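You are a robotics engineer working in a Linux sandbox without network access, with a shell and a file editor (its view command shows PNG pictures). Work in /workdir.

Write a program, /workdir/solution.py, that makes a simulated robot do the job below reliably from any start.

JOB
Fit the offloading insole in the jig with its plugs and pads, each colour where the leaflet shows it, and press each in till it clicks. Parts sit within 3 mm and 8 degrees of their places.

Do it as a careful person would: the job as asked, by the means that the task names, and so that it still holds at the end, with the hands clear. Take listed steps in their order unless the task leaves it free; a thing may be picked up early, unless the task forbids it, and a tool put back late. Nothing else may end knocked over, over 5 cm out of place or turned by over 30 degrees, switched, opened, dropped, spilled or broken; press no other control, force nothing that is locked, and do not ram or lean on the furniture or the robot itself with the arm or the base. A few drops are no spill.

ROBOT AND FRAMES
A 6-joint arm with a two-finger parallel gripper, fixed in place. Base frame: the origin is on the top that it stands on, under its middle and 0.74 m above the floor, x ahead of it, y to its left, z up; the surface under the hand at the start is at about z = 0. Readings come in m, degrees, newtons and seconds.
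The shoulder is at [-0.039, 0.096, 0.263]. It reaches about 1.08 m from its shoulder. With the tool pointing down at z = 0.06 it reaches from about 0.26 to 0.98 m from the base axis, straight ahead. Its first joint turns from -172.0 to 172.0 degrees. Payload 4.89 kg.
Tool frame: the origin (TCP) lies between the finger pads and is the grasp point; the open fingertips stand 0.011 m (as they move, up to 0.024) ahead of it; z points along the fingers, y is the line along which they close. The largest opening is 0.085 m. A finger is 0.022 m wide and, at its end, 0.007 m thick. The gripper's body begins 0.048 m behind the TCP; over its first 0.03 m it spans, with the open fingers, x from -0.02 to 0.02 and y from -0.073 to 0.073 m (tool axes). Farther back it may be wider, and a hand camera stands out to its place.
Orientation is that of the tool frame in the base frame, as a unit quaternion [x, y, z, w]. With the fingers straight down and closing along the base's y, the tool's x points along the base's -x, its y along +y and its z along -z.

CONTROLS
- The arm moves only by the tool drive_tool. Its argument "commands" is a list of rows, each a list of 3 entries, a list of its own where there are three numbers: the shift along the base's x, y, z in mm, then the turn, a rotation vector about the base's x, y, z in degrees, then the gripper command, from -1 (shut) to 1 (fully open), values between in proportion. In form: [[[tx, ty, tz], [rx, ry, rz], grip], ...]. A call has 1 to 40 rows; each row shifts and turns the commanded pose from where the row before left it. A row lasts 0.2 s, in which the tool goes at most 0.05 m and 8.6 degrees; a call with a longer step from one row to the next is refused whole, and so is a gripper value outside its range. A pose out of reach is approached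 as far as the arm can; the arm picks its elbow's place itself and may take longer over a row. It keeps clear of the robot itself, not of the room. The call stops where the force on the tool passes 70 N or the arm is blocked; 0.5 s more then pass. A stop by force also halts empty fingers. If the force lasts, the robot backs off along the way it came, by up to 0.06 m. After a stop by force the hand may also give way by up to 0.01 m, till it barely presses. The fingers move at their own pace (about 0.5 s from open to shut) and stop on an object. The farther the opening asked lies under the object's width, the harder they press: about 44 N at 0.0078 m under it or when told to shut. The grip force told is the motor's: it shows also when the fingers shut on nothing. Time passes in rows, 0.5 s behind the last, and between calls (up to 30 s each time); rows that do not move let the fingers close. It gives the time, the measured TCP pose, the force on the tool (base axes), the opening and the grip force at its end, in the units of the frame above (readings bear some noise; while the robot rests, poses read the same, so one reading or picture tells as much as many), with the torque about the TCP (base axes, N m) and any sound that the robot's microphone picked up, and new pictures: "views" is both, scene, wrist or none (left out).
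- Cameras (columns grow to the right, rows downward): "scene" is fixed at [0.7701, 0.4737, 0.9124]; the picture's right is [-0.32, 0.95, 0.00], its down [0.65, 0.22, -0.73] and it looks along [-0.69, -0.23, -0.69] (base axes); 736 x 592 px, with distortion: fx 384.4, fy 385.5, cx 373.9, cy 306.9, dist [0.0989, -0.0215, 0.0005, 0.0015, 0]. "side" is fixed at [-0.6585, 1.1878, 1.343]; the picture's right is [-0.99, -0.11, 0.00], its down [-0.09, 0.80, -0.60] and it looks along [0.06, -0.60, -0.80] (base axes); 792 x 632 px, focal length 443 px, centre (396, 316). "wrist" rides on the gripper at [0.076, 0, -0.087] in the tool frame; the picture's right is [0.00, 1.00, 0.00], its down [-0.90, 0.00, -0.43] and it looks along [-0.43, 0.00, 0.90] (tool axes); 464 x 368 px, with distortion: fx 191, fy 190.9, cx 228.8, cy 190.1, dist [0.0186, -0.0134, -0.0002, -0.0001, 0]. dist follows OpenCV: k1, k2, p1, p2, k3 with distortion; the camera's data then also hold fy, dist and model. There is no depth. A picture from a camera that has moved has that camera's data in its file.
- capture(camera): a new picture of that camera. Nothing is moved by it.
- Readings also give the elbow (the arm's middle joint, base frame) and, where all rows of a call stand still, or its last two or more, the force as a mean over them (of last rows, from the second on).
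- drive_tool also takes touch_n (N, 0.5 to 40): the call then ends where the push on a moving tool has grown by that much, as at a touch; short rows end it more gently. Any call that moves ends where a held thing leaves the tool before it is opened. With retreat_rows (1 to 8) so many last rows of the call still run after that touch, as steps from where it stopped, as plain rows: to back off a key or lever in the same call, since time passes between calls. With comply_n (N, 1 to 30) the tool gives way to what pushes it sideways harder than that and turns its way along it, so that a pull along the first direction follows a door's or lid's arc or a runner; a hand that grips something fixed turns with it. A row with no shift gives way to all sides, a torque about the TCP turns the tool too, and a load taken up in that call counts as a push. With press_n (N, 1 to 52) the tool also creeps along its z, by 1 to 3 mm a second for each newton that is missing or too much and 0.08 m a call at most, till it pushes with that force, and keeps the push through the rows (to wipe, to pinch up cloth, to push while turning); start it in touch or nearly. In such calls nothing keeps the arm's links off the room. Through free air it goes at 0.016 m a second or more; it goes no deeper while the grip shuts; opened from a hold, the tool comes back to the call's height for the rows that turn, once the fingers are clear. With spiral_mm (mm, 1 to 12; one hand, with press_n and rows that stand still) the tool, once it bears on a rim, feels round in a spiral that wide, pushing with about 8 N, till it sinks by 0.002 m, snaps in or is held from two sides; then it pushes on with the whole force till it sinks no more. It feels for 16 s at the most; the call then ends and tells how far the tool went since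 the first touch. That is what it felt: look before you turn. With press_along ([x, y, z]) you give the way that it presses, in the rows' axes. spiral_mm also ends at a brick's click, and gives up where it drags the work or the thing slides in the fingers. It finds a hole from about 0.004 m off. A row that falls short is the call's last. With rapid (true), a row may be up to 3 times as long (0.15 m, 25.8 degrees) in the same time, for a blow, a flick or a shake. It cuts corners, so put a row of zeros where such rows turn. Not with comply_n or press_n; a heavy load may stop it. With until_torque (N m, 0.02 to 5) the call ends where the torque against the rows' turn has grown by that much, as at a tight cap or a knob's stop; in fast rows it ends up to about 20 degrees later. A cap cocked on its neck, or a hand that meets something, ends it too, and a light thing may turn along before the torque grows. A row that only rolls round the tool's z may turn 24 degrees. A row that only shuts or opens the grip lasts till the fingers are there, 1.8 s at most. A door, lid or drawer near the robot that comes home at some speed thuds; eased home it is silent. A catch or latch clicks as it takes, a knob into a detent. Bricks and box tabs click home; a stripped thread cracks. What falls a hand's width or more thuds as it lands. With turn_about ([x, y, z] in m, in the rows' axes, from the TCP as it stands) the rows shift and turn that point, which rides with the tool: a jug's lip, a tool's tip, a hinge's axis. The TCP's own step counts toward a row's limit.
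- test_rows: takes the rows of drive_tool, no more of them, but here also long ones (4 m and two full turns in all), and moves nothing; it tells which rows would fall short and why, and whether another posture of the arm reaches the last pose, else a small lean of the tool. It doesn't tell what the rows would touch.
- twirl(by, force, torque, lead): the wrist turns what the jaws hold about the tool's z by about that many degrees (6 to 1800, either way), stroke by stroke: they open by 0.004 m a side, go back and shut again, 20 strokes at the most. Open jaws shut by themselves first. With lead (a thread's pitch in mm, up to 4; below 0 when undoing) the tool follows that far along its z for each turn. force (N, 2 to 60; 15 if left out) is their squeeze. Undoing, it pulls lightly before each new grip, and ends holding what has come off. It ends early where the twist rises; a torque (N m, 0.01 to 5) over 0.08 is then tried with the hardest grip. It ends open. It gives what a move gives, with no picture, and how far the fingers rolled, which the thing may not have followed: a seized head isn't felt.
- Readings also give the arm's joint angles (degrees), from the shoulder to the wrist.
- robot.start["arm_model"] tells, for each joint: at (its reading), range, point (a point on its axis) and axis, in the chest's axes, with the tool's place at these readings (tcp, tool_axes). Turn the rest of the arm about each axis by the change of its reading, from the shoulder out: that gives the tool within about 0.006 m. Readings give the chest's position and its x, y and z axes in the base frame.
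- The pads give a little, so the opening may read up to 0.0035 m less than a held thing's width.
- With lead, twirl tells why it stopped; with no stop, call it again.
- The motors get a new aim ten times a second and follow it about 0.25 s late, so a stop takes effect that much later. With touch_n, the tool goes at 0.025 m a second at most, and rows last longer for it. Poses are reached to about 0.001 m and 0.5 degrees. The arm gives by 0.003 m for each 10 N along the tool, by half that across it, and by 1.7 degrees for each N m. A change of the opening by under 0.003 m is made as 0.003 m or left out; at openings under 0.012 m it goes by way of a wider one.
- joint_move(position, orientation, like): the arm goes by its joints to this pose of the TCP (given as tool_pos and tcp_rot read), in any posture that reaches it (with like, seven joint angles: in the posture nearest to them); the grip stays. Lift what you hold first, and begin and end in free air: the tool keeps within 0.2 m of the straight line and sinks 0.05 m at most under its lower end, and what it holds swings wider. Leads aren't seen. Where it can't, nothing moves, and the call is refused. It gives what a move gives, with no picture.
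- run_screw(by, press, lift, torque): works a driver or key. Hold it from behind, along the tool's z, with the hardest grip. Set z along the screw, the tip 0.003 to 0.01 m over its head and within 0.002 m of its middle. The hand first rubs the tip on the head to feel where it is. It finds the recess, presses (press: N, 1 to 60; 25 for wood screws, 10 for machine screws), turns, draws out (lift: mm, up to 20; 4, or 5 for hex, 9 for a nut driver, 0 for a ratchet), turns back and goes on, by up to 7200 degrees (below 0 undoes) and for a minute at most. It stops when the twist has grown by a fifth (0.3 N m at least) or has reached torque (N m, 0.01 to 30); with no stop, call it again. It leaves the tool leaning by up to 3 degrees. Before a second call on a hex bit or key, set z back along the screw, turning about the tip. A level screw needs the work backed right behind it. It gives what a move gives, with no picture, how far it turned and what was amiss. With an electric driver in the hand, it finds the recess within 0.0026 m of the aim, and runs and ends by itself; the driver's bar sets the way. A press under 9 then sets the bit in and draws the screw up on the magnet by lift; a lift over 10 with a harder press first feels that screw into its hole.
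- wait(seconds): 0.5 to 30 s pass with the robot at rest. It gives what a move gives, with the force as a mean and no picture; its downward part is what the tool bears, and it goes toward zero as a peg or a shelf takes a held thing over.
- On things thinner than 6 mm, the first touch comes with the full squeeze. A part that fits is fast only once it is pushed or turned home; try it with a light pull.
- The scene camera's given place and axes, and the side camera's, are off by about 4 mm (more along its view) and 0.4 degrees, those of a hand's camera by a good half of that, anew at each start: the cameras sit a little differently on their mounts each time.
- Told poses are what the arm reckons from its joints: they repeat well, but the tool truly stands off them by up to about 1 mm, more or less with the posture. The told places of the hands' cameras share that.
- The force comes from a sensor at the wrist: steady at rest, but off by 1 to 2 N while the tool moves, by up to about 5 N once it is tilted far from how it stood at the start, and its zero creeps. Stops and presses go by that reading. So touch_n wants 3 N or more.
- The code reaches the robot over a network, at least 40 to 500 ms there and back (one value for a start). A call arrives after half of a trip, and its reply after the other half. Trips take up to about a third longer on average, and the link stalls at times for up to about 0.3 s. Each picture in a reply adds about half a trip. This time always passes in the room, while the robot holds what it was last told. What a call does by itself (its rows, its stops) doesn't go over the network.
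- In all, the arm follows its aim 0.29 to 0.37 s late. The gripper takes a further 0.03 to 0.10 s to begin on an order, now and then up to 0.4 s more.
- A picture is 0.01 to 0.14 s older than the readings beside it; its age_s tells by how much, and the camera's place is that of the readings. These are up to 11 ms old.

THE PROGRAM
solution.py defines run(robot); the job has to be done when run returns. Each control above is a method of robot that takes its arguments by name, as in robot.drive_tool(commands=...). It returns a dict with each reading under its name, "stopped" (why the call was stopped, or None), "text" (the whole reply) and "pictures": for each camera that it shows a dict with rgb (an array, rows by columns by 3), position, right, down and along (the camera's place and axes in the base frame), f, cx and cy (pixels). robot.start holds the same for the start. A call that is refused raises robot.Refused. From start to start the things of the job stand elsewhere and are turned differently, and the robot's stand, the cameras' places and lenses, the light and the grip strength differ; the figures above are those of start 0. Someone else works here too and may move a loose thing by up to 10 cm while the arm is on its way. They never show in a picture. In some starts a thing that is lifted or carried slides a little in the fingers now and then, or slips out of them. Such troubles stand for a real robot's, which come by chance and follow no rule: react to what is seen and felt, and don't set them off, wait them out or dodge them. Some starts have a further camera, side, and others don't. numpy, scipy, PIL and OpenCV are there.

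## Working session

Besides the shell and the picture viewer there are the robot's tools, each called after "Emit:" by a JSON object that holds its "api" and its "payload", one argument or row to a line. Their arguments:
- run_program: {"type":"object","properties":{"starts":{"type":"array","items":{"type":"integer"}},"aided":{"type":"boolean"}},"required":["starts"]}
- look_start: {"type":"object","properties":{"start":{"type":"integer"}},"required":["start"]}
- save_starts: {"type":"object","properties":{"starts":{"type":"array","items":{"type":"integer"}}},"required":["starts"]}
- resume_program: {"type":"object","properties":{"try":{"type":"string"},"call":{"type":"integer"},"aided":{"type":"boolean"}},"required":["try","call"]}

Start 0 reads:
time: 0.0
tool_pos: [0.2563, 0.3942, 0.3046]
tcp_rot: [0.0, 1.0, 0.0, 0.0]
force: [0.0, 0.0, 0.0]
ft_torque: [0.0, 0.0, 0.0]
gripper_width: 0.0853
finger_force: 0.1
joint angles: [45.8, -6.3, 0.0, 117.1, 110.7, 90.0, 45.8]
elbow: [0.0219, -0.029, 0.6852]
chest position: [0.0002, 0.0001, 0.263]
chest axes: [[1.0, -0.0004, 0.0], [0.0004, 1.0, 0.0], [0.0, 0.0, 1.0]]
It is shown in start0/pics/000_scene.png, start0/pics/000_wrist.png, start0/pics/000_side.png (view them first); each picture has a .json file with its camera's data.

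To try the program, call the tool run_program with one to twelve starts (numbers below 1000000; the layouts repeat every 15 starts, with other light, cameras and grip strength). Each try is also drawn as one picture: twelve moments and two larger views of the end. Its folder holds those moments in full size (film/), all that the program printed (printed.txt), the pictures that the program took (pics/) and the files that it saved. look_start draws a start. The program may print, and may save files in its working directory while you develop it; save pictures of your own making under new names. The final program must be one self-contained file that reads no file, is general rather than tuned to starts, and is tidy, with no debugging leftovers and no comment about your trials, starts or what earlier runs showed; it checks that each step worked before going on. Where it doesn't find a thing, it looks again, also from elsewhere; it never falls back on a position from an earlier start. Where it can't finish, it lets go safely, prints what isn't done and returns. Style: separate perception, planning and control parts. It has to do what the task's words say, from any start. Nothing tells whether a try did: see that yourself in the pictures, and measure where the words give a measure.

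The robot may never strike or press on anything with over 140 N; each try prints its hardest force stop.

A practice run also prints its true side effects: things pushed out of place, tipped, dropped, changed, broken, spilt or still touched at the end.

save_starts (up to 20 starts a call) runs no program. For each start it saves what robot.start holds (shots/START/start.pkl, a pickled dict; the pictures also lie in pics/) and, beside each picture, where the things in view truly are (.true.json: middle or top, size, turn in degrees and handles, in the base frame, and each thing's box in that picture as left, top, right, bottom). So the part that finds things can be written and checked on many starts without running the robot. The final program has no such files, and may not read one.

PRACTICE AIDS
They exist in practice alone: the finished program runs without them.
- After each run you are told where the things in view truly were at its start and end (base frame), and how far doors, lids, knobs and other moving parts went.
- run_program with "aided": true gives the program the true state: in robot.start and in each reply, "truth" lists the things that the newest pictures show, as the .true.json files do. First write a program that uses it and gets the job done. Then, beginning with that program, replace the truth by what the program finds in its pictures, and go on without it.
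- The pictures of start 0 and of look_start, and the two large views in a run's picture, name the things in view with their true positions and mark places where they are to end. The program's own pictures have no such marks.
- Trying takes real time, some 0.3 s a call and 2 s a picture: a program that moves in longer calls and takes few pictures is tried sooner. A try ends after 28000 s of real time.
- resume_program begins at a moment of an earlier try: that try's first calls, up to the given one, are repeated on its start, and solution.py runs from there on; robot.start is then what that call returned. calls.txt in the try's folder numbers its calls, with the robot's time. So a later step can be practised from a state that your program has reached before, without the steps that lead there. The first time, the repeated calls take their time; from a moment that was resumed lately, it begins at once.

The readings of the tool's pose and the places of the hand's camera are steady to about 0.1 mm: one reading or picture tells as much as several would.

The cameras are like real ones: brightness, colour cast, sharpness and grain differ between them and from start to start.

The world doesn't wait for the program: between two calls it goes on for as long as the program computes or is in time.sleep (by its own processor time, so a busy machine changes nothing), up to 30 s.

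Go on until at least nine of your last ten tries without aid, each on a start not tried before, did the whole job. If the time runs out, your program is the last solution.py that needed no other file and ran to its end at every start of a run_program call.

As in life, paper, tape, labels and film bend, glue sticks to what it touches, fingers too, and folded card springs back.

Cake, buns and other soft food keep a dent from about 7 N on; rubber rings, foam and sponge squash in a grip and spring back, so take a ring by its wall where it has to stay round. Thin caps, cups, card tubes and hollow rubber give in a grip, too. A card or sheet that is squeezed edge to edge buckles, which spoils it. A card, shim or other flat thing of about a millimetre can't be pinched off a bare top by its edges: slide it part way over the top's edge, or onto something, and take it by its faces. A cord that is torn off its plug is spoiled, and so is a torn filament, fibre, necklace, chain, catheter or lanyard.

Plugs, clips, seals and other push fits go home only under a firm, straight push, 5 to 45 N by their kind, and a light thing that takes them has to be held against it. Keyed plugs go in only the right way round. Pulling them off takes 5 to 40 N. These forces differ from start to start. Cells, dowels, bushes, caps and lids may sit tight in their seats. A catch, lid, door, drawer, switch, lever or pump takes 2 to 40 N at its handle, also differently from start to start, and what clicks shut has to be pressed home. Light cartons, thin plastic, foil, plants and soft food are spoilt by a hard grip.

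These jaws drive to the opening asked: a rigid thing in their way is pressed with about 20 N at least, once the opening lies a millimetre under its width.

```bash
cd /workdir; ls -laR . | head -50; for f in start0/pics/*.json; do echo $f; cat $f; echo; done; nproc; python3 -V; python3 -c "import cv2, scipy, numpy; print(cv2.__version__, scipy.__version__, numpy.__version__)"
```

```text
.:
total 16
drwxr-xr-x  4 agent agent 4096 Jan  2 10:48 .
drwxr-xr-x 22 root  root  4096 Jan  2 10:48 ..
drwxr-xr-x  2 agent agent 4096 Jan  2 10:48 pics
drwxr-xr-x  3 agent agent 4096 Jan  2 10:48 start0

./pics:
total 8
drwxr-xr-x 2 agent agent 4096 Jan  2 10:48 .
drwxr-xr-x 4 agent agent 4096 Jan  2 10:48 ..

./start0:
total 12
drwxr-xr-x 3 agent agent 4096 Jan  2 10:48 .
drwxr-xr-x 4 agent agent 4096 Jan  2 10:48 ..
drwxr-xr-x 2 agent agent 4096 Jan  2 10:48 pics

./start0/pics:
total 1776
drwxr-xr-x 2 agent agent   4096 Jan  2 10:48 .
drwxr-xr-x 3 agent agent   4096 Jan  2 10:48 ..
-rw-r--r-- 1 agent agent    276 Jan  1  1970 000_scene.json
-rw-r--r-- 1 agent agent 714611 Jan  1  1970 000_scene.png
-rw-r--r-- 1 agent agent    198 Jan  1  1970 000_side.json
-rw-r--r-- 1 agent agent 847010 Jan  1  1970 000_side.png
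-rw-r--r-- 1 agent agent    277 Jan  1  1970 000_wrist.json
-rw-r--r-- 1 agent agent 230005 Jan  1  1970 000_wrist.png
start0/pics/000_scene.json
{"position": [0.7701, 0.4737, 0.9124], "right": [-0.3197, 0.9475, 0.0], "down": [0.6498, 0.2193, -0.7278], "along": [-0.6896, -0.2327, -0.6858], "f": 384.4, "cx": 373.9, "cy": 306.9, "fy": 385.5, "dist": [0.0989, -0.0215, 0.0005, 0.0015, 0], "model": "radial", "age_s": 0.111}
start0/pics/000_side.json
{"position": [-0.6585, 1.1878, 1.343], "right": [-0.9942, -0.1077, 0.0], "down": [-0.0863, 0.7963, -0.5987], "along": [0.0645, -0.5952, -0.801], "f": 443.1, "cx": 396.0, "cy": 316.0, "age_s": 0.122}
start0/pics/000_wrist.json
{"position": [0.1805, 0.3938, 0.3903], "right": [-0.0022, 1.0, -0.0014], "down": [0.9028, 0.0026, 0.4302], "along": [0.4302, -0.0003, -0.9028], "f": 191.0, "cx": 228.8, "cy": 190.1, "fy": 190.9, "dist": [0.0186, -0.0134, -0.0002, -0.0001, 0], "model": "radial", "age_s": 0.106}
2
Python 3.13.15
4.12.0 1.16.1 2.3.5
```

View /workdir/start0/pics/000_scene.png

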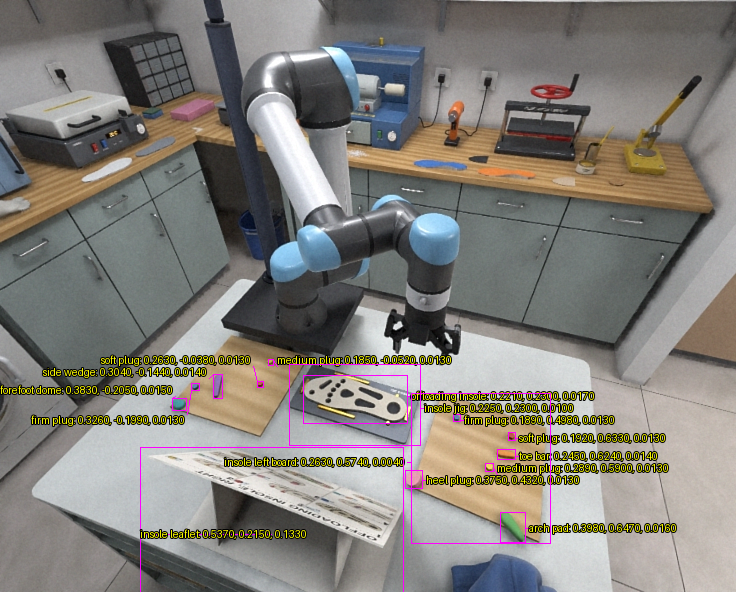

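View /workdir/start0/pics/000_wrist.png

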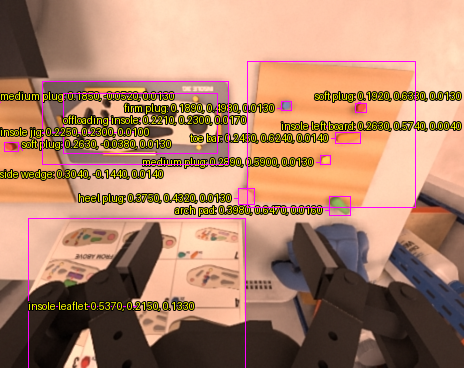

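View /workdir/start0/pics/000_side.png

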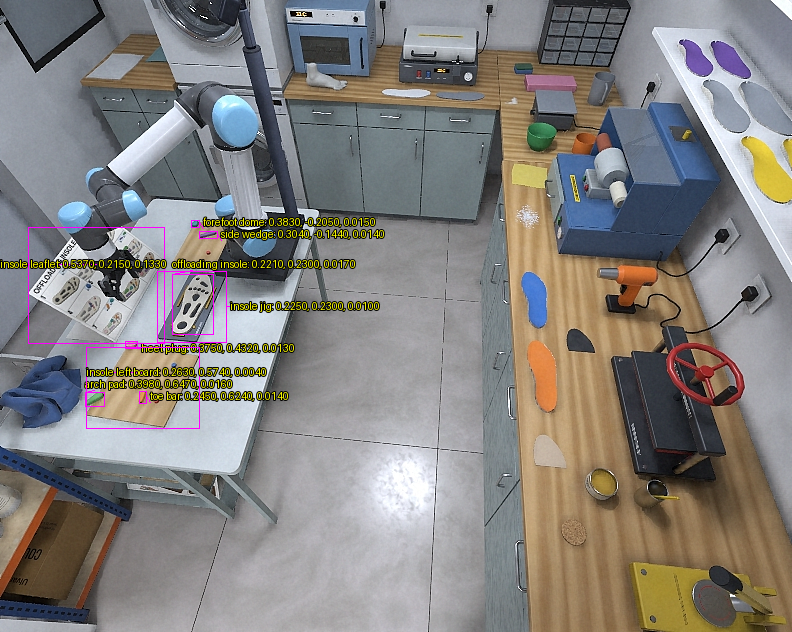

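Emit:
{"api": "save_starts", "payload": {
  "starts": [0,1,2,3,4,5,6,7,8,9,10,11,12,13,14]
}}

```text
shots/0: start.pkl, pics/000_scene.true.json, pics/000_wrist.true.json, pics/000_side.true.json
shots/1: start.pkl, pics/000_scene.true.json, pics/000_wrist.true.json, pics/000_side.true.json
shots/2: start.pkl, pics/000_scene.true.json, pics/000_wrist.true.json, pics/000_side.true.json
shots/3: start.pkl, pics/000_scene.true.json, pics/000_wrist.true.json, pics/000_side.true.json
shots/4: start.pkl, pics/000_scene.true.json, pics/000_wrist.true.json, pics/000_side.true.json
shots/5: start.pkl, pics/000_scene.true.json, pics/000_wrist.true.json, pics/000_side.true.json
shots/6: start.pkl, pics/000_scene.true.json, pics/000_wrist.true.json, pics/000_side.true.json
shots/7: start.pkl, pics/000_scene.true.json, pics/000_wrist.true.json, pics/000_side.true.json
shots/8: start.pkl, pics/000_scene.true.json, pics/000_wrist.true.json, pics/000_side.true.json
shots/9: start.pkl, pics/000_scene.true.json, pics/000_wrist.true.json, pics/000_side.true.json
shots/10: start.pkl, pics/000_scene.true.json, pics/000_wrist.true.json, pics/000_side.true.json
shots/11: start.pkl, pics/000_scene.true.json, pics/000_wrist.true.json, pics/000_side.true.json
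shots/12: start.pkl, pics/000_scene.true.json, pics/000_wrist.true.json, pics/000_side.true.json
shots/13: start.pkl, pics/000_scene.true.json, pics/000_wrist.true.json, pics/000_side.true.json
shots/14: start.pkl, pics/000_scene.true.json, pics/000_wrist.true.json, pics/000_side.true.json
```

Emit:
{"api": "look_start", "payload": {
  "start": 1
}}

```text
time: 0.0
tool_pos: [0.5435, 0.3374, 0.3425]
tcp_rot: [0.0, 1.0, 0.001, 0.0]
force: [0.0, 0.0, 0.0]
ft_torque: [0.0, 0.0, 0.0]
gripper_width: 0.0852
finger_force: 0.0
joint angles: [21.8, 12.7, 0.0, 91.1, 103.8, 89.9, 21.7]
elbow: [0.1441, 0.0409, 0.678]
chest position: [0.0, -0.0, 0.2631]
chest axes: [[1.0, -0.0004, 0.0], [0.0004, 1.0, 0.0], [0.0, 0.0, 1.0]]
pictures: runs/002_start1/pics/000_scene.png, runs/002_start1/pics/000_wrist.png, runs/002_start1/pics/000_side.png
```

```bash
cd /workdir; ls -R shots/0 shots/3 runs; cat shots/0/pics/000_scene.true.json; echo; python3 -c "
import pickle
s=pickle.load(open('shots/0/start.pkl','rb'))
for k,v in s.items():
    if k=='pictures':
        for c,p in v.items(): print(c,{a:(b if a!='rgb' else b.shape) for a,b in p.items()})
    else: print(k,v)
"
```

```text
runs:
002_start1

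runs/002_start1:
pics

runs/002_start1/pics:
000_scene.json
000_scene.png
000_side.json
000_side.png
000_wrist.json
000_wrist.png

shots/0:
pics
start.pkl

shots/0/pics:
000_scene.json
000_scene.png
000_scene.true.json
000_side.json
000_side.png
000_side.true.json
000_wrist.json
000_wrist.png
000_wrist.true.json

shots/3:
pics
start.pkl

shots/3/pics:
000_scene.json
000_scene.png
000_scene.true.json
000_side.json
000_side.png
000_side.true.json
000_wrist.json
000_wrist.png
000_wrist.true.json
{"time_s": 0.0, "things": [{"name": "heel plug", "centre": [0.375, 0.432, 0.013], "size": [0.036, 0.036, 0.01], "yaw": -105.0, "tilt": 29, "foot_top_z": [-0.002, 0.027], "box": [405, 470, 422, 488]}, {"name": "arch pad", "centre": [0.398, 0.647, 0.016], "size": [0.057, 0.024, 0.017], "yaw": -133.0, "tilt": 0, "foot_top_z": [0.008, 0.025], "box": [500, 512, 525, 542]}, {"name": "side wedge", "centre": [0.304, -0.144, 0.014], "size": [0.072, 0.023, 0.013], "yaw": 37.0, "tilt": 0, "foot_top_z": [0.008, 0.021], "box": [213, 374, 222, 398]}, {"name": "forefoot dome", "centre": [0.383, -0.205, 0.015], "size": [0.038, 0.028, 0.015], "yaw": 71.0, "tilt": 0, "foot_top_z": [0.008, 0.023], "box": [172, 398, 186, 410]}, {"name": "toe bar", "centre": [0.245, 0.624, 0.014], "size": [0.027, 0.038, 0.013], "yaw": -140.0, "tilt": 0, "foot_top_z": [0.008, 0.021], "box": [497, 449, 515, 459]}, {"name": "soft plug", "centre": [0.263, -0.038, 0.013], "size": [0.016, 0.014, 0.01], "yaw": 58.0, "tilt": 0, "foot_top_z": [0.008, 0.019], "box": [257, 381, 263, 387]}, {"name": "medium plug", "centre": [0.289, 0.59, 0.013], "size": [0.016, 0.014, 0.01], "yaw": -65.0, "tilt": 0, "foot_top_z": [0.008, 0.019], "box": [485, 463, 493, 471]}, {"name": "firm plug", "centre": [0.326, -0.199, 0.013], "size": [0.016, 0.014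, 0.01], "yaw": -157.0, "tilt": 0, "foot_top_z": [0.008, 0.019], "box": [191, 383, 199, 390]}, {"name": "firm plug", "centre": [0.189, 0.498, 0.013], "size": [0.016, 0.014, 0.01], "yaw": -78.0, "tilt": 0, "foot_top_z": [0.008, 0.019], "box": [453, 414, 460, 421]}, {"name": "medium plug", "centre": [0.185, -0.052, 0.013], "size": [0.016, 0.014, 0.01], "yaw": -110.0, "tilt": 0, "foot_top_z": [0.008, 0.019], "box": [268, 359, 273, 365]}, {"name": "soft plug", "centre": [0.192, 0.633, 0.013], "size": [0.016, 0.014, 0.01], "yaw": -159.0, "tilt": 0, "foot_top_z": [0.008, 0.019], "box": [508, 432, 515, 440]}, {"name": "offloading insole", "centre": [0.221, 0.23, 0.017], "size": [0.286, 0.104, 0.012], "yaw": -90.0, "tilt": 0, "foot_top_z": [0.011, 0.023], "box": [303, 375, 407, 423]}, {"name": "insole jig", "centre": [0.225, 0.23, 0.01], "size": [0.326, 0.148, 0.019], "yaw": -90.0, "tilt": 0, "foot_top_z": [0.0, 0.019], "box": [289, 364, 420, 445]}, {"name": "insole left board", "centre": [0.263, 0.574, 0.004], "size": [0.268, 0.27, 0.008], "yaw": -93.0, "tilt": 0, "foot_top_z": [0.0, 0.008], "box": [411, 393, 550, 543]}, {"name": "insole leaflet", "centre": [0.537, 0.215, 0.133], "size": [0.42, 0.193, 0.265], "yaw": -90.0, "tilt": 0, "foot_top_z": [0.0, 0.265], "box": [140, 447, 403, 621]}]}
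stopped None
text time: 0.0
tool_pos: [0.2563, 0.3942, 0.3046]
tcp_rot: [0.0, 1.0, 0.0, 0.0]
force: [0.0, 0.0, 0.0]
ft_torque: [0.0, 0.0, 0.0]
gripper_width: 0.0853
finger_force: 0.1
joint angles: [45.8, -6.3, 0.0, 117.1, 110.7, 90.0, 45.8]
elbow: [0.0219, -0.029, 0.6852]
chest position: [0.0002, 0.0001, 0.263]
chest axes: [[1.0, -0.0004, 0.0], [0.0004, 1.0, 0.0], [0.0, 0.0, 1.0]]
time 0.0
tool_pos [0.2563, 0.3942, 0.3046]
tcp_rot [0.0, 1.0, 0.0, 0.0]
force [0.0, 0.0, 0.0]
ft_torque [0.0, 0.0, 0.0]
gripper_width 0.0853
finger_force 0.1
joint angles [45.8, -6.3, 0.0, 117.1, 110.7, 90.0, 45.8]
elbow [0.0219, -0.029, 0.6852]
chest position [0.0002, 0.0001, 0.263]
chest axes [[1.0, -0.0004, 0.0], [0.0004, 1.0, 0.0], [0.0, 0.0, 1.0]]
scene {'position': array([0.7701, 0.4737, 0.9124]), 'right': array([-0.3197,  0.9475,  0.    ]), 'down': array([ 0.6498,  0.2193, -0.7278]), 'along': array([-0.6896, -0.2327, -0.6858]), 'f': 384.4, 'cx': 373.9, 'cy': 306.9, 'fy': 385.5, 'dist': array([ 0.0989, -0.0215,  0.0005,  0.0015,  0.    ]), 'model': 'radial', 'age_s': 0.111, 'rgb': (592, 736, 3)}
wrist {'position': array([0.1805, 0.3938, 0.3903]), 'right': array([-0.0022,  1.    , -0.0014]), 'down': array([0.9028, 0.0026, 0.4302]), 'along': array([ 4.302e-01, -3.000e-04, -9.028e-01]), 'f': 191.0, 'cx': 228.8, 'cy': 190.1, 'fy': 190.9, 'dist': array([ 0.0186, -0.0134, -0.0002, -0.0001,  0.    ]), 'model': 'radial', 'age_s': 0.106, 'rgb': (368, 464, 3)}
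side {'position': array([-0.6585,  1.1878,  1.343 ]), 'right': array([-0.9942, -0.1077,  0.    ]), 'down': array([-0.0863,  0.7963, -0.5987]), 'along': array([ 0.0645, -0.5952, -0.801 ]), 'f': 443.1, 'cx': 396.0, 'cy': 316.0, 'age_s': 0.122, 'rgb': (632, 792, 3)}
arm_model {'at': [45.84, -6.34, 0.0, 117.06, 110.7, 89.98, 45.79], 'range': [[-170.0, 170.0], [-95.0, 112.0], [0.0, 0.0], [2.0, 164.0], [-66.0, 273.0], [-170.0, 170.0], [-175.0, 175.0]], 'point': [[0.06, 0.0, 0.0], [-0.039, 0.0961, 0.0], [-0.039, 0.0961, 0.0], [0.0223, -0.0288, 0.4224], [0.2777, 0.2342, 0.2837], [0.1866, 0.3227, 0.2837], [0.2562, 0.3945, 0.1837]], 'axis': [[0.0, 0.0, 1.0], [-0.7174, 0.6967, 0.0], [0.0, 0.0, 0.0], [-0.7174, 0.6967, 0.0], [0.7174, -0.6967, 0.0], [-0.6967, -0.7174, 0.0004], [-0.0006, 0.0, -1.0]], 'slides': [False, False, False, False, False, False, False], 'tcp': [0.2561, 0.3944, 0.0416], 'tool_axes': [[-1.0, -0.0009, 0.0006], [-0.0009, 1.0, 0.0], [-0.0006, 0.0, -1.0]]}
```

View /workdir/runs/002_start1/pics/000_scene.png

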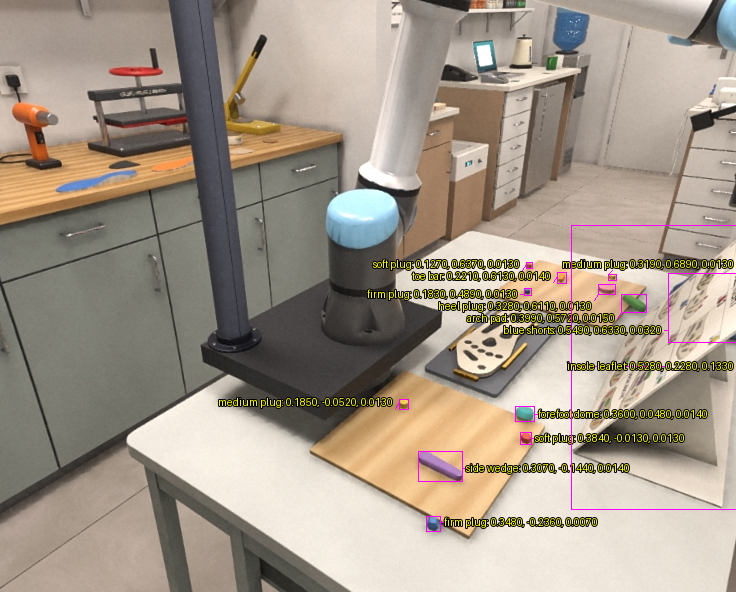

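View /workdir/runs/002_start1/pics/000_wrist.png

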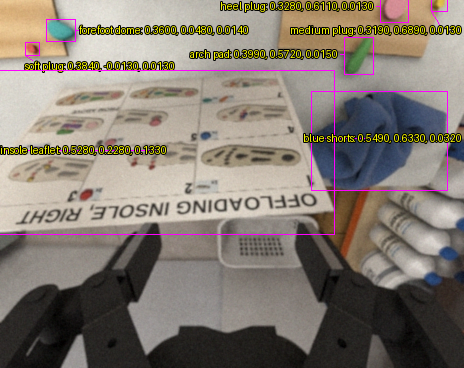

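```bash
cd /workdir; cat > tab.py <<'E'
import json,glob,pickle,sys
import numpy as np, cv2
for s in range(15):
    T={}
    for f in glob.glob(f'shots/{s}/pics/*.true.json'):
        for t in json.load(open(f))['things']:
            T[(t['name'],tuple(t['centre']))]=t
    st=pickle.load(open(f'shots/{s}/start.pkl','rb'))
    print('== start',s,st['tool_pos'],st['tcp_rot'],list(st['pictures']),st['chest position'], st['pictures']['wrist']['f'],st['pictures']['wrist']['rgb'].shape, st['pictures']['scene']['position'])
    for k in sorted(T):
        t=T[k]; print('  ',t['name'],t['centre'],t['size'],t['yaw'],t['tilt'],t['foot_top_z'],{a:b for a,b in t.items() if a not in('name','centre','size','yaw','tilt','foot_top_z','box')} or '')
for cam in ['scene','wrist']:
    ims=[cv2.resize(cv2.imread(f'shots/{s}/pics/000_{cam}.png'),(490,394),interpolation=cv2.INTER_AREA) for s in range(15)]
    ims.append(ims[0]*0)
    cv2.imwrite(f'pics/m_{cam}.png',np.vstack([np.hstack(ims[i*4:i*4+4]) for i in range(4)]))
E
python3 tab.py
```

```text
== start 0 [0.2563, 0.3942, 0.3046] [0.0, 1.0, 0.0, 0.0] ['scene', 'wrist', 'side'] [0.0002, 0.0001, 0.263] 191.0 (368, 464, 3) [0.7701 0.4737 0.9124]
   arch pad [0.398, 0.647, 0.016] [0.057, 0.024, 0.017] -133.0 0 [0.008, 0.025] 
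   firm plug [0.189, 0.498, 0.013] [0.016, 0.014, 0.01] -78.0 0 [0.008, 0.019] 
   firm plug [0.326, -0.199, 0.013] [0.016, 0.014, 0.01] -157.0 0 [0.008, 0.019] 
   forefoot dome [0.383, -0.205, 0.015] [0.038, 0.028, 0.015] 71.0 0 [0.008, 0.023] 
   heel plug [0.375, 0.432, 0.013] [0.036, 0.036, 0.01] -105.0 29 [-0.002, 0.027] 
   insole jig [0.225, 0.23, 0.01] [0.326, 0.148, 0.019] -90.0 0 [0.0, 0.019] 
   insole leaflet [0.537, 0.215, 0.133] [0.42, 0.193, 0.265] -90.0 0 [0.0, 0.265] 
   insole left board [0.263, 0.574, 0.004] [0.268, 0.27, 0.008] -93.0 0 [0.0, 0.008] 
   medium plug [0.185, -0.052, 0.013] [0.016, 0.014, 0.01] -110.0 0 [0.008, 0.019] 
   medium plug [0.289, 0.59, 0.013] [0.016, 0.014, 0.01] -65.0 0 [0.008, 0.019] 
   offloading insole [0.221, 0.23, 0.017] [0.286, 0.104, 0.012] -90.0 0 [0.011, 0.023] 
   side wedge [0.304, -0.144, 0.014] [0.072, 0.023, 0.013] 37.0 0 [0.008, 0.021] 
   soft plug [0.192, 0.633, 0.013] [0.016, 0.014, 0.01] -159.0 0 [0.008, 0.019] 
   soft plug [0.263, -0.038, 0.013] [0.016, 0.014, 0.01] 58.0 0 [0.008, 0.019] 
   toe bar [0.245, 0.624, 0.014] [0.027, 0.038, 0.013] -140.0 0 [0.008, 0.021] 
== start 1 [0.5435, 0.3374, 0.3425] [0.0, 1.0, 0.001, 0.0] ['scene', 'wrist', 'side'] [0.0, -0.0, 0.2631] 191.0 (368, 464, 3) [ 0.5985 -0.7229  0.6024]
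   arch pad [0.399, 0.572, 0.015] [0.057, 0.024, 0.017] -21.0 14 [-0.001, 0.031] Traceback (most recent call last):
  File "/workdir/tab.py", line 11, in <module>
    t=T[k]; print('  ',t['name'],t['centre'],t['size'],t['yaw'],t['tilt'],t['foot_top_z'],{a:b for a,b in t.items() if a not in('name','centre','size','yaw','tilt','foot_top_z','box')} or '')
                                             ~^^^^^^^^
KeyError: 'size'
```

View /workdir/pics/m_scene.png

```text
The path /workdir/pics/m_scene.png does not exist. Please provide a valid path.
```

View /workdir/pics/m_wrist.png

```text
The path /workdir/pics/m_wrist.png does not exist. Please provide a valid path.
```

```bash
cd /workdir; sed -i "s/t\['size'\],t\['yaw'\],t\['tilt'\],t\['foot_top_z'\]/t.get('size') if 'plug' not in t['name'] else '',t.get('yaw'),t.get('tilt')/; s/t\['centre'\]/t.get('centre',[])/g" tab.py; python3 tab.py
```

```text
== start 0 [0.2563, 0.3942, 0.3046] [0.0, 1.0, 0.0, 0.0] ['scene', 'wrist', 'side'] [0.0002, 0.0001, 0.263] 191.0 (368, 464, 3) [0.7701 0.4737 0.9124]
   arch pad [0.398, 0.647, 0.016] [0.057, 0.024, 0.017] -133.0 0 
   firm plug [0.189, 0.498, 0.013]  -78.0 0 
   firm plug [0.326, -0.199, 0.013]  -157.0 0 
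   forefoot dome [0.383, -0.205, 0.015] [0.038, 0.028, 0.015] 71.0 0 
   heel plug [0.375, 0.432, 0.013]  -105.0 29 
   insole jig [0.225, 0.23, 0.01] [0.326, 0.148, 0.019] -90.0 0 
   insole leaflet [0.537, 0.215, 0.133] [0.42, 0.193, 0.265] -90.0 0 
   insole left board [0.263, 0.574, 0.004] [0.268, 0.27, 0.008] -93.0 0 
   medium plug [0.185, -0.052, 0.013]  -110.0 0 
   medium plug [0.289, 0.59, 0.013]  -65.0 0 
   offloading insole [0.221, 0.23, 0.017] [0.286, 0.104, 0.012] -90.0 0 
   side wedge [0.304, -0.144, 0.014] [0.072, 0.023, 0.013] 37.0 0 
   soft plug [0.192, 0.633, 0.013]  -159.0 0 
   soft plug [0.263, -0.038, 0.013]  58.0 0 
   toe bar [0.245, 0.624, 0.014] [0.027, 0.038, 0.013] -140.0 0 
== start 1 [0.5435, 0.3374, 0.3425] [0.0, 1.0, 0.001, 0.0] ['scene', 'wrist', 'side'] [0.0, -0.0, 0.2631] 191.0 (368, 464, 3) [ 0.5985 -0.7229  0.6024]
   arch pad [0.399, 0.572, 0.015] [0.057, 0.024, 0.017] -21.0 14 
   blue shorts [0.549, 0.633, 0.032] None None None {'corners': [[0.573, 0.52, 0.006], [0.653, 0.66, 0.009], [0.512, 0.767, 0.014], [0.464, 0.564, 0.073]], 'top_z': 0.105, 'own_corners': [[0.508, 0.674, 0.001], [0.536, 0.547, 0.002], [0.585, 0.582, 0.002], [0.595, 0.718, 0.001]], 'lies_open': 0.23, 'neck': [0.656, 0.629, 0.004]}
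   firm plug [0.183, 0.489, 0.013]  -78.0 0 
   firm plug [0.348, -0.236, 0.007]  -160.0 90 
   forefoot dome [0.36, 0.048, 0.014] [0.038, 0.028, 0.015] -102.0 22 
   heel plug [0.328, 0.611, 0.013]  -18.0 0 
   insole leaflet [0.528, 0.228, 0.133] [0.42, 0.193, 0.265] -86.0 0 
   medium plug [0.185, -0.052, 0.013]  -110.0 0 
   medium plug [0.319, 0.689, 0.013]  120.0 0 
   side wedge [0.307, -0.144, 0.014] [0.072, 0.023, 0.013] 4.0 0 
   soft plug [0.127, 0.637, 0.013]  -112.0 0 
   soft plug [0.384, -0.013, 0.013]  131.0 0 
   toe bar [0.221, 0.613, 0.014] [0.027, 0.038, 0.013] 42.0 0 
== start 2 [-0.1315, 0.5853, 0.3195] [0.004, 1.0, -0.002, -0.001] ['scene', 'wrist', 'side'] [0.0001, 0.0001, 0.263] 191.0 (368, 464, 3) [-0.1482  1.2871  1.3832]
   arch pad [0.303, 0.783, 0.016] [0.057, 0.024, 0.017] 147.0 0 
   firm plug [0.193, 0.679, 0.013]  -72.0 0 
   forefoot dome [0.401, -0.017, 0.012] [0.038, 0.028, 0.015] -117.0 40 
   heel plug [0.307, 0.865, 0.013]  -63.0 0 
   medium plug [0.185, 0.148, 0.013]  -110.0 0 
   medium plug [0.352, 0.89, 0.013]  -28.0 0 
   side wedge [0.328, 0.101, 0.014] [0.072, 0.023, 0.013] 25.0 0 
   soft plug [0.081, 0.711, 0.005]  154.0 0 
   toe bar [0.234, 0.879, 0.014] [0.027, 0.038, 0.013] -32.0 0 
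== start 3 [0.0037, -0.4798, 0.2629] [0.0, 1.0, -0.001, 0.0] ['scene', 'wrist', 'side'] [0.0, 0.0001, 0.2629] 191.0 (368, 464, 3) [1.8362 0.7901 1.1903]
   arch pad [0.145, -0.908, 0.012] [0.057, 0.024, 0.017] -76.0 31 
   firm plug [0.174, -0.139, 0.013]  -128.0 0 
   forefoot dome [0.255, -0.055, 0.015] [0.038, 0.028, 0.015] 89.0 0 
   heel plug [0.244, -0.813, 0.013]  -5.0 0 
   insole jig [0.325, -0.48, 0.01] [0.326, 0.148, 0.019] 90.0 0 
   insole leaflet [0.012, -0.444, 0.133] [0.42, 0.193, 0.265] 89.0 0 
   medium plug [0.388, -0.186, 0.013]  76.0 0 
   offloading insole [0.329, -0.48, 0.017] [0.286, 0.104, 0.012] 90.0 0 
   side wedge [0.26, -0.223, 0.014] [0.072, 0.023, 0.013] 35.0 0 
   soft plug [0.145, -0.292, 0.005]  136.0 0 
   toe bar [0.325, -0.847, 0.014] [0.027, 0.038, 0.013] -76.0 0 
== start 4 [0.3392, -0.3268, 0.357] [-0.001, 1.0, 0.0, 0.0] ['scene', 'wrist', 'side'] [0.0001, 0.0001, 0.2628] 191.0 (368, 464, 3) [ 1.0768 -0.6415  0.9048]
   arch pad [0.835, -0.409, 0.015] [0.057, 0.024, 0.017] -19.0 23 
   firm plug [0.143, -0.265, 0.013]  49.0 0 
   firm plug [0.726, -0.208, 0.013]  -160.0 0 
   forefoot dome [0.284, -0.346, 0.015] [0.038, 0.028, 0.015] -6.0 0 
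   heel plug [0.871, -0.283, 0.013]  150.0 0 
   insole jig [0.48, -0.225, 0.01] [0.326, 0.148, 0.019] -180.0 0 
   insole leaflet [0.452, -0.542, 0.133] [0.42, 0.193, 0.265] 179.0 0 
   insole right board [0.158, -0.26, 0.004] [0.268, 0.27, 0.008] -180.0 0 
   medium plug [0.198, -0.185, 0.013]  160.0 0 
   medium plug [0.946, -0.372, 0.013]  -18.0 0 
   offloading insole [0.48, -0.221, 0.017] [0.286, 0.104, 0.012] -180.0 0 
   side wedge [0.184, -0.39, 0.014] [0.072, 0.023, 0.013] 119.0 0 
   soft plug [0.063, -0.263, 0.013]  180.0 0 
   soft plug [0.873, -0.232, 0.013]  113.0 0 
   toe bar [0.934, -0.169, 0.014] [0.027, 0.038, 0.013] -28.0 0 
== start 5 [0.4343, 0.3312, 0.3579] [-0.001, 1.0, -0.001, 0.001] ['scene', 'wrist', 'side'] [0.0001, -0.0002, 0.2629] 191.0 (368, 464, 3) [0.3928 1.9614 1.2002]
   arch pad [0.388, 0.65, 0.016] [0.057, 0.024, 0.017] -12.0 0 
   firm plug [0.256, 0.765, 0.013]  -120.0 0 
   forefoot dome [-0.167, 0.183, 0.015] [0.038, 0.028, 0.015] 49.0 0 
   heel plug [0.446, 0.728, 0.013]  145.0 0 
   insole leaflet [0.333, 0.364, 0.133] [0.42, 0.193, 0.265] -140.0 0 
   medium plug [0.471, 0.871, 0.007]  143.0 90 
   side wedge [-0.002, 0.303, 0.014] [0.072, 0.023, 0.013] 88.0 0 
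   soft plug [0.352, 0.822, 0.013]  38.0 0 
   toe bar [0.303, 0.89, 0.014] [0.027, 0.038, 0.013] -31.0 0 
== start 6 [0.2405, -0.5129, 0.3085] [0.0, 1.0, 0.0, 0.0] ['scene', 'wrist', 'side'] [0.0, 0.0, 0.263] 191.0 (368, 464, 3) [ 1.0074 -0.655   1.021 ]
   arch pad [0.767, -0.432, 0.008] [0.057, 0.024, 0.017] -174.0 172 
   firm plug [0.029, -0.261, 0.013]  72.0 0 
   firm plug [0.722, -0.19, 0.013]  -165.0 0 
   forefoot dome [0.116, -0.325, 0.015] [0.038, 0.028, 0.015] -22.0 0 
   heel plug [0.679, -0.347, 0.013]  83.0 0 
   insole leaflet [0.481, -0.52, 0.133] [0.42, 0.193, 0.265] 177.0 0 
   insole right board [0.158, -0.26, 0.004] [0.268, 0.27, 0.008] -180.0 0 
   medium plug [0.198, -0.185, 0.013]  160.0 0 
   medium plug [0.932, -0.261, 0.013]  126.0 0 
   side wedge [0.138, -0.385, 0.014] [0.072, 0.023, 0.013] 19.0 0 
   soft plug [0.164, -0.28, 0.013]  -67.0 0 
   soft plug [0.878, -0.095, 0.005]  -16.0 0 
   toe bar [0.921, -0.207, 0.014] [0.027, 0.038, 0.013] 85.0 0 
== start 7 [0.3432, -0.3455, 0.3105] [0.0, 1.0, 0.0, 0.0] ['scene', 'wrist', 'side'] [-0.0, 0.0001, 0.263] 191.0 (368, 464, 3) [ 0.5828 -0.877   0.729 ]
   arch pad [0.789, -0.404, 0.014] [0.057, 0.024, 0.017] -41.0 16 
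   firm plug [0.145, -0.265, 0.013]  -114.0 0 
   firm plug [0.672, -0.19, 0.013]  -165.0 0 
   forefoot dome [0.071, -0.35, 0.015] [0.038, 0.028, 0.015] 115.0 0 
   heel plug [0.869, -0.403, 0.011]  32.0 19 
   insole jig [0.43, -0.225, 0.01] [0.326, 0.148, 0.019] -180.0 0 
   insole leaflet [0.41, -0.521, 0.133] [0.42, 0.193, 0.265] -177.0 0 
   insole right board [0.115, -0.258, 0.004] [0.268, 0.27, 0.008] -180.0 0 
   medium plug [0.155, -0.183, 0.013]  160.0 0 
   medium plug [0.621, -0.368, 0.013]  -163.0 0 
   offloading insole [0.43, -0.221, 0.017] [0.286, 0.104, 0.012] 180.0 0 
   side wedge [0.16, -0.369, 0.014] [0.072, 0.023, 0.013] -7.0 0 
   soft plug [-0.015, -0.313, 0.013]  -144.0 0 
   soft plug [0.879, -0.227, 0.013]  59.0 0 
   toe bar [0.822, -0.217, 0.014] [0.027, 0.038, 0.013] -88.0 0 
== start 8 [0.5241, -0.1983, 0.2559] [0.0, 1.0, 0.0, 0.0] ['scene', 'wrist', 'side'] [0.0003, 0.0001, 0.263] 191.0 (368, 464, 3) [0.7912 1.2654 1.2476]
   arch pad [0.757, 0.299, 0.016] [0.057, 0.024, 0.017] -134.0 0 
   firm plug [0.371, -0.136, 0.013]  131.0 0 
   firm plug [0.581, 0.331, 0.013]  -129.0 0 
   forefoot dome [0.239, -0.283, 0.015] [0.038, 0.028, 0.015] -149.0 0 
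   heel plug [0.713, 0.167, 0.012]  113.0 23 
   insole jig [0.428, 0.11, 0.01] [0.326, 0.148, 0.019] -135.0 0 
   insole leaflet [0.633, -0.123, 0.133] [0.42, 0.193, 0.265] -136.0 0 
   insole right board [0.224, -0.138, 0.004] [0.268, 0.27, 0.008] -135.0 0 
   medium plug [0.838, 0.308, 0.013]  3.0 0 
   offloading insole [0.425, 0.112, 0.017] [0.286, 0.104, 0.012] -135.0 0 
   side wedge [0.28, -0.198, 0.014] [0.072, 0.023, 0.013] 9.0 0 
   soft plug [0.695, 0.396, 0.013]  -58.0 0 
   toe bar [0.655, 0.442, 0.014] [0.027, 0.038, 0.013] 113.0 0 
== start 9 [0.4446, 0.1798, 0.3089] [-0.002, 1.0, 0.002, -0.001] ['scene', 'wrist', 'side'] [0.0002, 0.0, 0.2631] 191.0 (368, 464, 3) [1.7948 0.3051 0.8846]
   arch pad [0.653, -0.376, 0.013] [0.057, 0.024, 0.017] 37.0 13 
   firm plug [0.722, -0.19, 0.013]  -165.0 0 
   forefoot dome [0.047, -0.386, 0.015] [0.038, 0.028, 0.015] 33.0 0 
   heel plug [0.942, -0.308, 0.011]  39.0 22 
   medium plug [0.881, -0.349, 0.013]  44.0 0 
   side wedge [0.196, -0.319, 0.014] [0.072, 0.023, 0.013] -132.0 0 
   soft plug [0.901, -0.232, 0.013]  157.0 0 
   toe bar [0.916, -0.152, 0.014] [0.027, 0.038, 0.013] -39.0 0 
== start 10 [0.2449, 0.5156, 0.2491] [0.0, 1.0, -0.001, 0.0] ['scene', 'wrist', 'side'] [0.0, -0.0001, 0.2628] 191.0 (368, 464, 3) [ 0.5082 -0.3399  1.0261]
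   arch pad [0.36, 0.449, 0.016] [0.057, 0.024, 0.017] -89.0 0 
   blue shorts [0.562, 0.647, 0.032] None None None {'corners': [[0.598, 0.513, 0.014], [0.646, 0.716, 0.072], [0.537, 0.76, 0.006], [0.458, 0.619, 0.009]], 'top_z': 0.105, 'own_corners': [[0.602, 0.606, 0.001], [0.574, 0.733, 0.002], [0.525, 0.698, 0.002], [0.515, 0.562, 0.001]], 'lies_open': 0.23, 'neck': [0.454, 0.651, 0.004]}
   firm plug [0.19, 0.472, 0.013]  -75.0 0 
   firm plug [0.329, -0.164, 0.013]  -170.0 0 
   forefoot dome [0.379, 0.006, 0.015] [0.038, 0.028, 0.015] 78.0 0 
   heel plug [0.376, 0.606, 0.013]  41.0 0 
   insole jig [0.225, 0.23, 0.01] [0.326, 0.148, 0.019] -90.0 0 
   insole left board [0.26, 0.552, 0.004] [0.268, 0.27, 0.008] -90.0 0 
   medium plug [0.185, -0.052, 0.013]  -110.0 0 
   medium plug [0.409, 0.493, 0.007]  -75.0 90 
   offloading insole [0.221, 0.23, 0.017] [0.286, 0.104, 0.012] -90.0 0 
   side wedge [0.315, -0.22, 0.014] [0.072, 0.023, 0.013] -16.0 0 
   soft plug [0.24, 0.602, 0.013]  96.0 0 
   soft plug [0.404, -0.057, 0.007]  117.0 90 
   toe bar [0.213, 0.67, 0.014] [0.027, 0.038, 0.013] -129.0 0 
== start 11 [0.3348, -0.4863, 0.2979] [0.0, 1.0, 0.0, 0.0] ['scene', 'wrist', 'side'] [-0.0001, -0.0001, 0.263] 191.0 (368, 464, 3) [ 1.0521 -1.4468  1.3361]
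   arch pad [0.152, -0.803, 0.016] [0.057, 0.024, 0.017] -85.0 0 
   firm plug [0.224, -0.179, 0.013]  -7.0 0 
   firm plug [0.348, -0.732, 0.013]  106.0 0 
   forefoot dome [0.163, -0.047, 0.013] [0.038, 0.028, 0.015] 87.0 35 
   heel plug [0.149, -0.878, 0.013]  106.0 0 
   insole jig [0.325, -0.48, 0.01] [0.326, 0.148, 0.019] 90.0 0 
   insole leaflet [0.009, -0.535, 0.133] [0.42, 0.193, 0.265] 91.0 0 
   insole left board [0.28, -0.813, 0.004] [0.268, 0.27, 0.008] 91.0 0 
   medium plug [0.179, -0.699, 0.013]  -58.0 0 
   medium plug [0.392, -0.176, 0.013]  75.0 0 
   offloading insole [0.329, -0.48, 0.017] [0.286, 0.104, 0.012] 90.0 0 
   side wedge [0.211, -0.256, 0.014] [0.072, 0.023, 0.013] 152.0 0 
   soft plug [0.268, -0.127, 0.013]  -69.0 0 
   soft plug [0.349, -0.867, 0.013]  1.0 0 
   toe bar [0.437, -0.856, 0.007] [0.027, 0.038, 0.013] -90.0 94 
== start 12 [0.3346, 0.4605, 0.3528] [0.001, 1.0, 0.0, -0.001] ['scene', 'wrist', 'side'] [-0.0001, 0.0001, 0.263] 191.0 (368, 464, 3) [ 0.4006 -1.0487  1.1248]
   arch pad [0.364, 0.446, 0.016] [0.057, 0.024, 0.017] 172.0 0 
   blue shorts [0.562, 0.647, 0.032] None None None {'corners': [[0.599, 0.512, 0.014], [0.646, 0.716, 0.072], [0.538, 0.759, 0.006], [0.458, 0.619, 0.009]], 'top_z': 0.105, 'own_corners': [[0.602, 0.606, 0.001], [0.574, 0.733, 0.002], [0.525, 0.698, 0.002], [0.515, 0.562, 0.001]], 'lies_open': 0.23, 'neck': [0.455, 0.65, 0.004]}
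   firm plug [0.189, 0.465, 0.013]  -73.0 0 
   firm plug [0.409, -0.112, 0.007]  92.0 90 
   forefoot dome [0.327, -0.117, 0.015] [0.038, 0.028, 0.015] -64.0 0 
   heel plug [0.39, 0.69, 0.011]  -79.0 22 
   insole jig [0.225, 0.23, 0.01] [0.326, 0.148, 0.019] -90.0 0 
   insole leaflet [0.528, 0.194, 0.133] [0.42, 0.193, 0.265] -90.0 0 
   insole left board [0.256, 0.547, 0.004] [0.268, 0.27, 0.008] -88.0 0 
   medium plug [0.185, -0.052, 0.013]  -110.0 0 
   medium plug [0.294, 0.606, 0.013]  -57.0 0 
   offloading insole [0.221, 0.23, 0.017] [0.286, 0.104, 0.012] -90.0 0 
   side wedge [0.3, -0.221, 0.014] [0.072, 0.023, 0.013] 76.0 0 
   soft plug [0.122, 0.599, 0.013]  -152.0 0 
   soft plug [0.29, -0.062, 0.013]  -109.0 0 
   toe bar [0.204, 0.581, 0.014] [0.027, 0.038, 0.013] 58.0 0 
== start 13 [0.5861, -0.2642, 0.3018] [-0.001, 1.0, 0.0, 0.0] ['scene', 'wrist', 'side'] [0.0, 0.0, 0.263] 191.0 (368, 464, 3) [1.0834 0.1937 1.1518]
   arch pad [0.847, 0.29, 0.01] [0.057, 0.024, 0.017] 122.0 90 
   firm plug [0.196, -0.36, 0.013]  29.0 0 
   firm plug [0.539, 0.27, 0.013]  -120.0 0 
   forefoot dome [0.328, -0.233, 0.015] [0.038, 0.028, 0.015] -11.0 27 
   heel plug [0.64, 0.139, 0.013]  -166.0 0 
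   insole leaflet [0.622, -0.129, 0.133] [0.42, 0.193, 0.265] -138.0 0 
   medium plug [0.776, 0.18, 0.005]  -166.0 180 
   side wedge [0.146, -0.326, 0.012] [0.072, 0.023, 0.013] -21.0 21 
   soft plug [0.21, -0.173, 0.013]  -87.0 0 
   soft plug [0.686, 0.334, 0.013]  138.0 0 
   toe bar [0.642, 0.316, 0.014] [0.027, 0.038, 0.013] -54.0 0 
== start 14 [0.4641, 0.3113, 0.2851] [0.0, 1.0, 0.0, 0.0] ['scene', 'wrist', 'side'] [-0.0001, 0.0001, 0.263] 191.0 (368, 464, 3) [1.3342 1.1424 0.4293]
   arch pad [0.805, 0.248, 0.016] [0.057, 0.024, 0.017] 164.0 0 
   firm plug [0.61, 0.341, 0.013]  -120.0 0 
   forefoot dome [0.209, -0.2, 0.015] [0.038, 0.028, 0.015] -136.0 0 
   heel plug [0.875, 0.363, 0.013]  -30.0 0 
   insole jig [0.463, 0.145, 0.01] [0.326, 0.148, 0.019] -135.0 0 
   insole left board [0.716, 0.348, 0.004] [0.268, 0.27, 0.008] -135.0 0 
   medium plug [0.818, 0.464, 0.005]  167.0 180 
   offloading insole [0.46, 0.148, 0.017] [0.286, 0.104, 0.012] -135.0 0 
   side wedge [0.291, -0.168, 0.014] [0.072, 0.023, 0.013] -89.0 0 
   soft plug [0.422, -0.15, 0.005]  -154.0 0 
   soft plug [0.652, 0.427, 0.013]  176.0 0 
   toe bar [0.741, 0.493, 0.014] [0.027, 0.038, 0.013] -29.0 0 
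```

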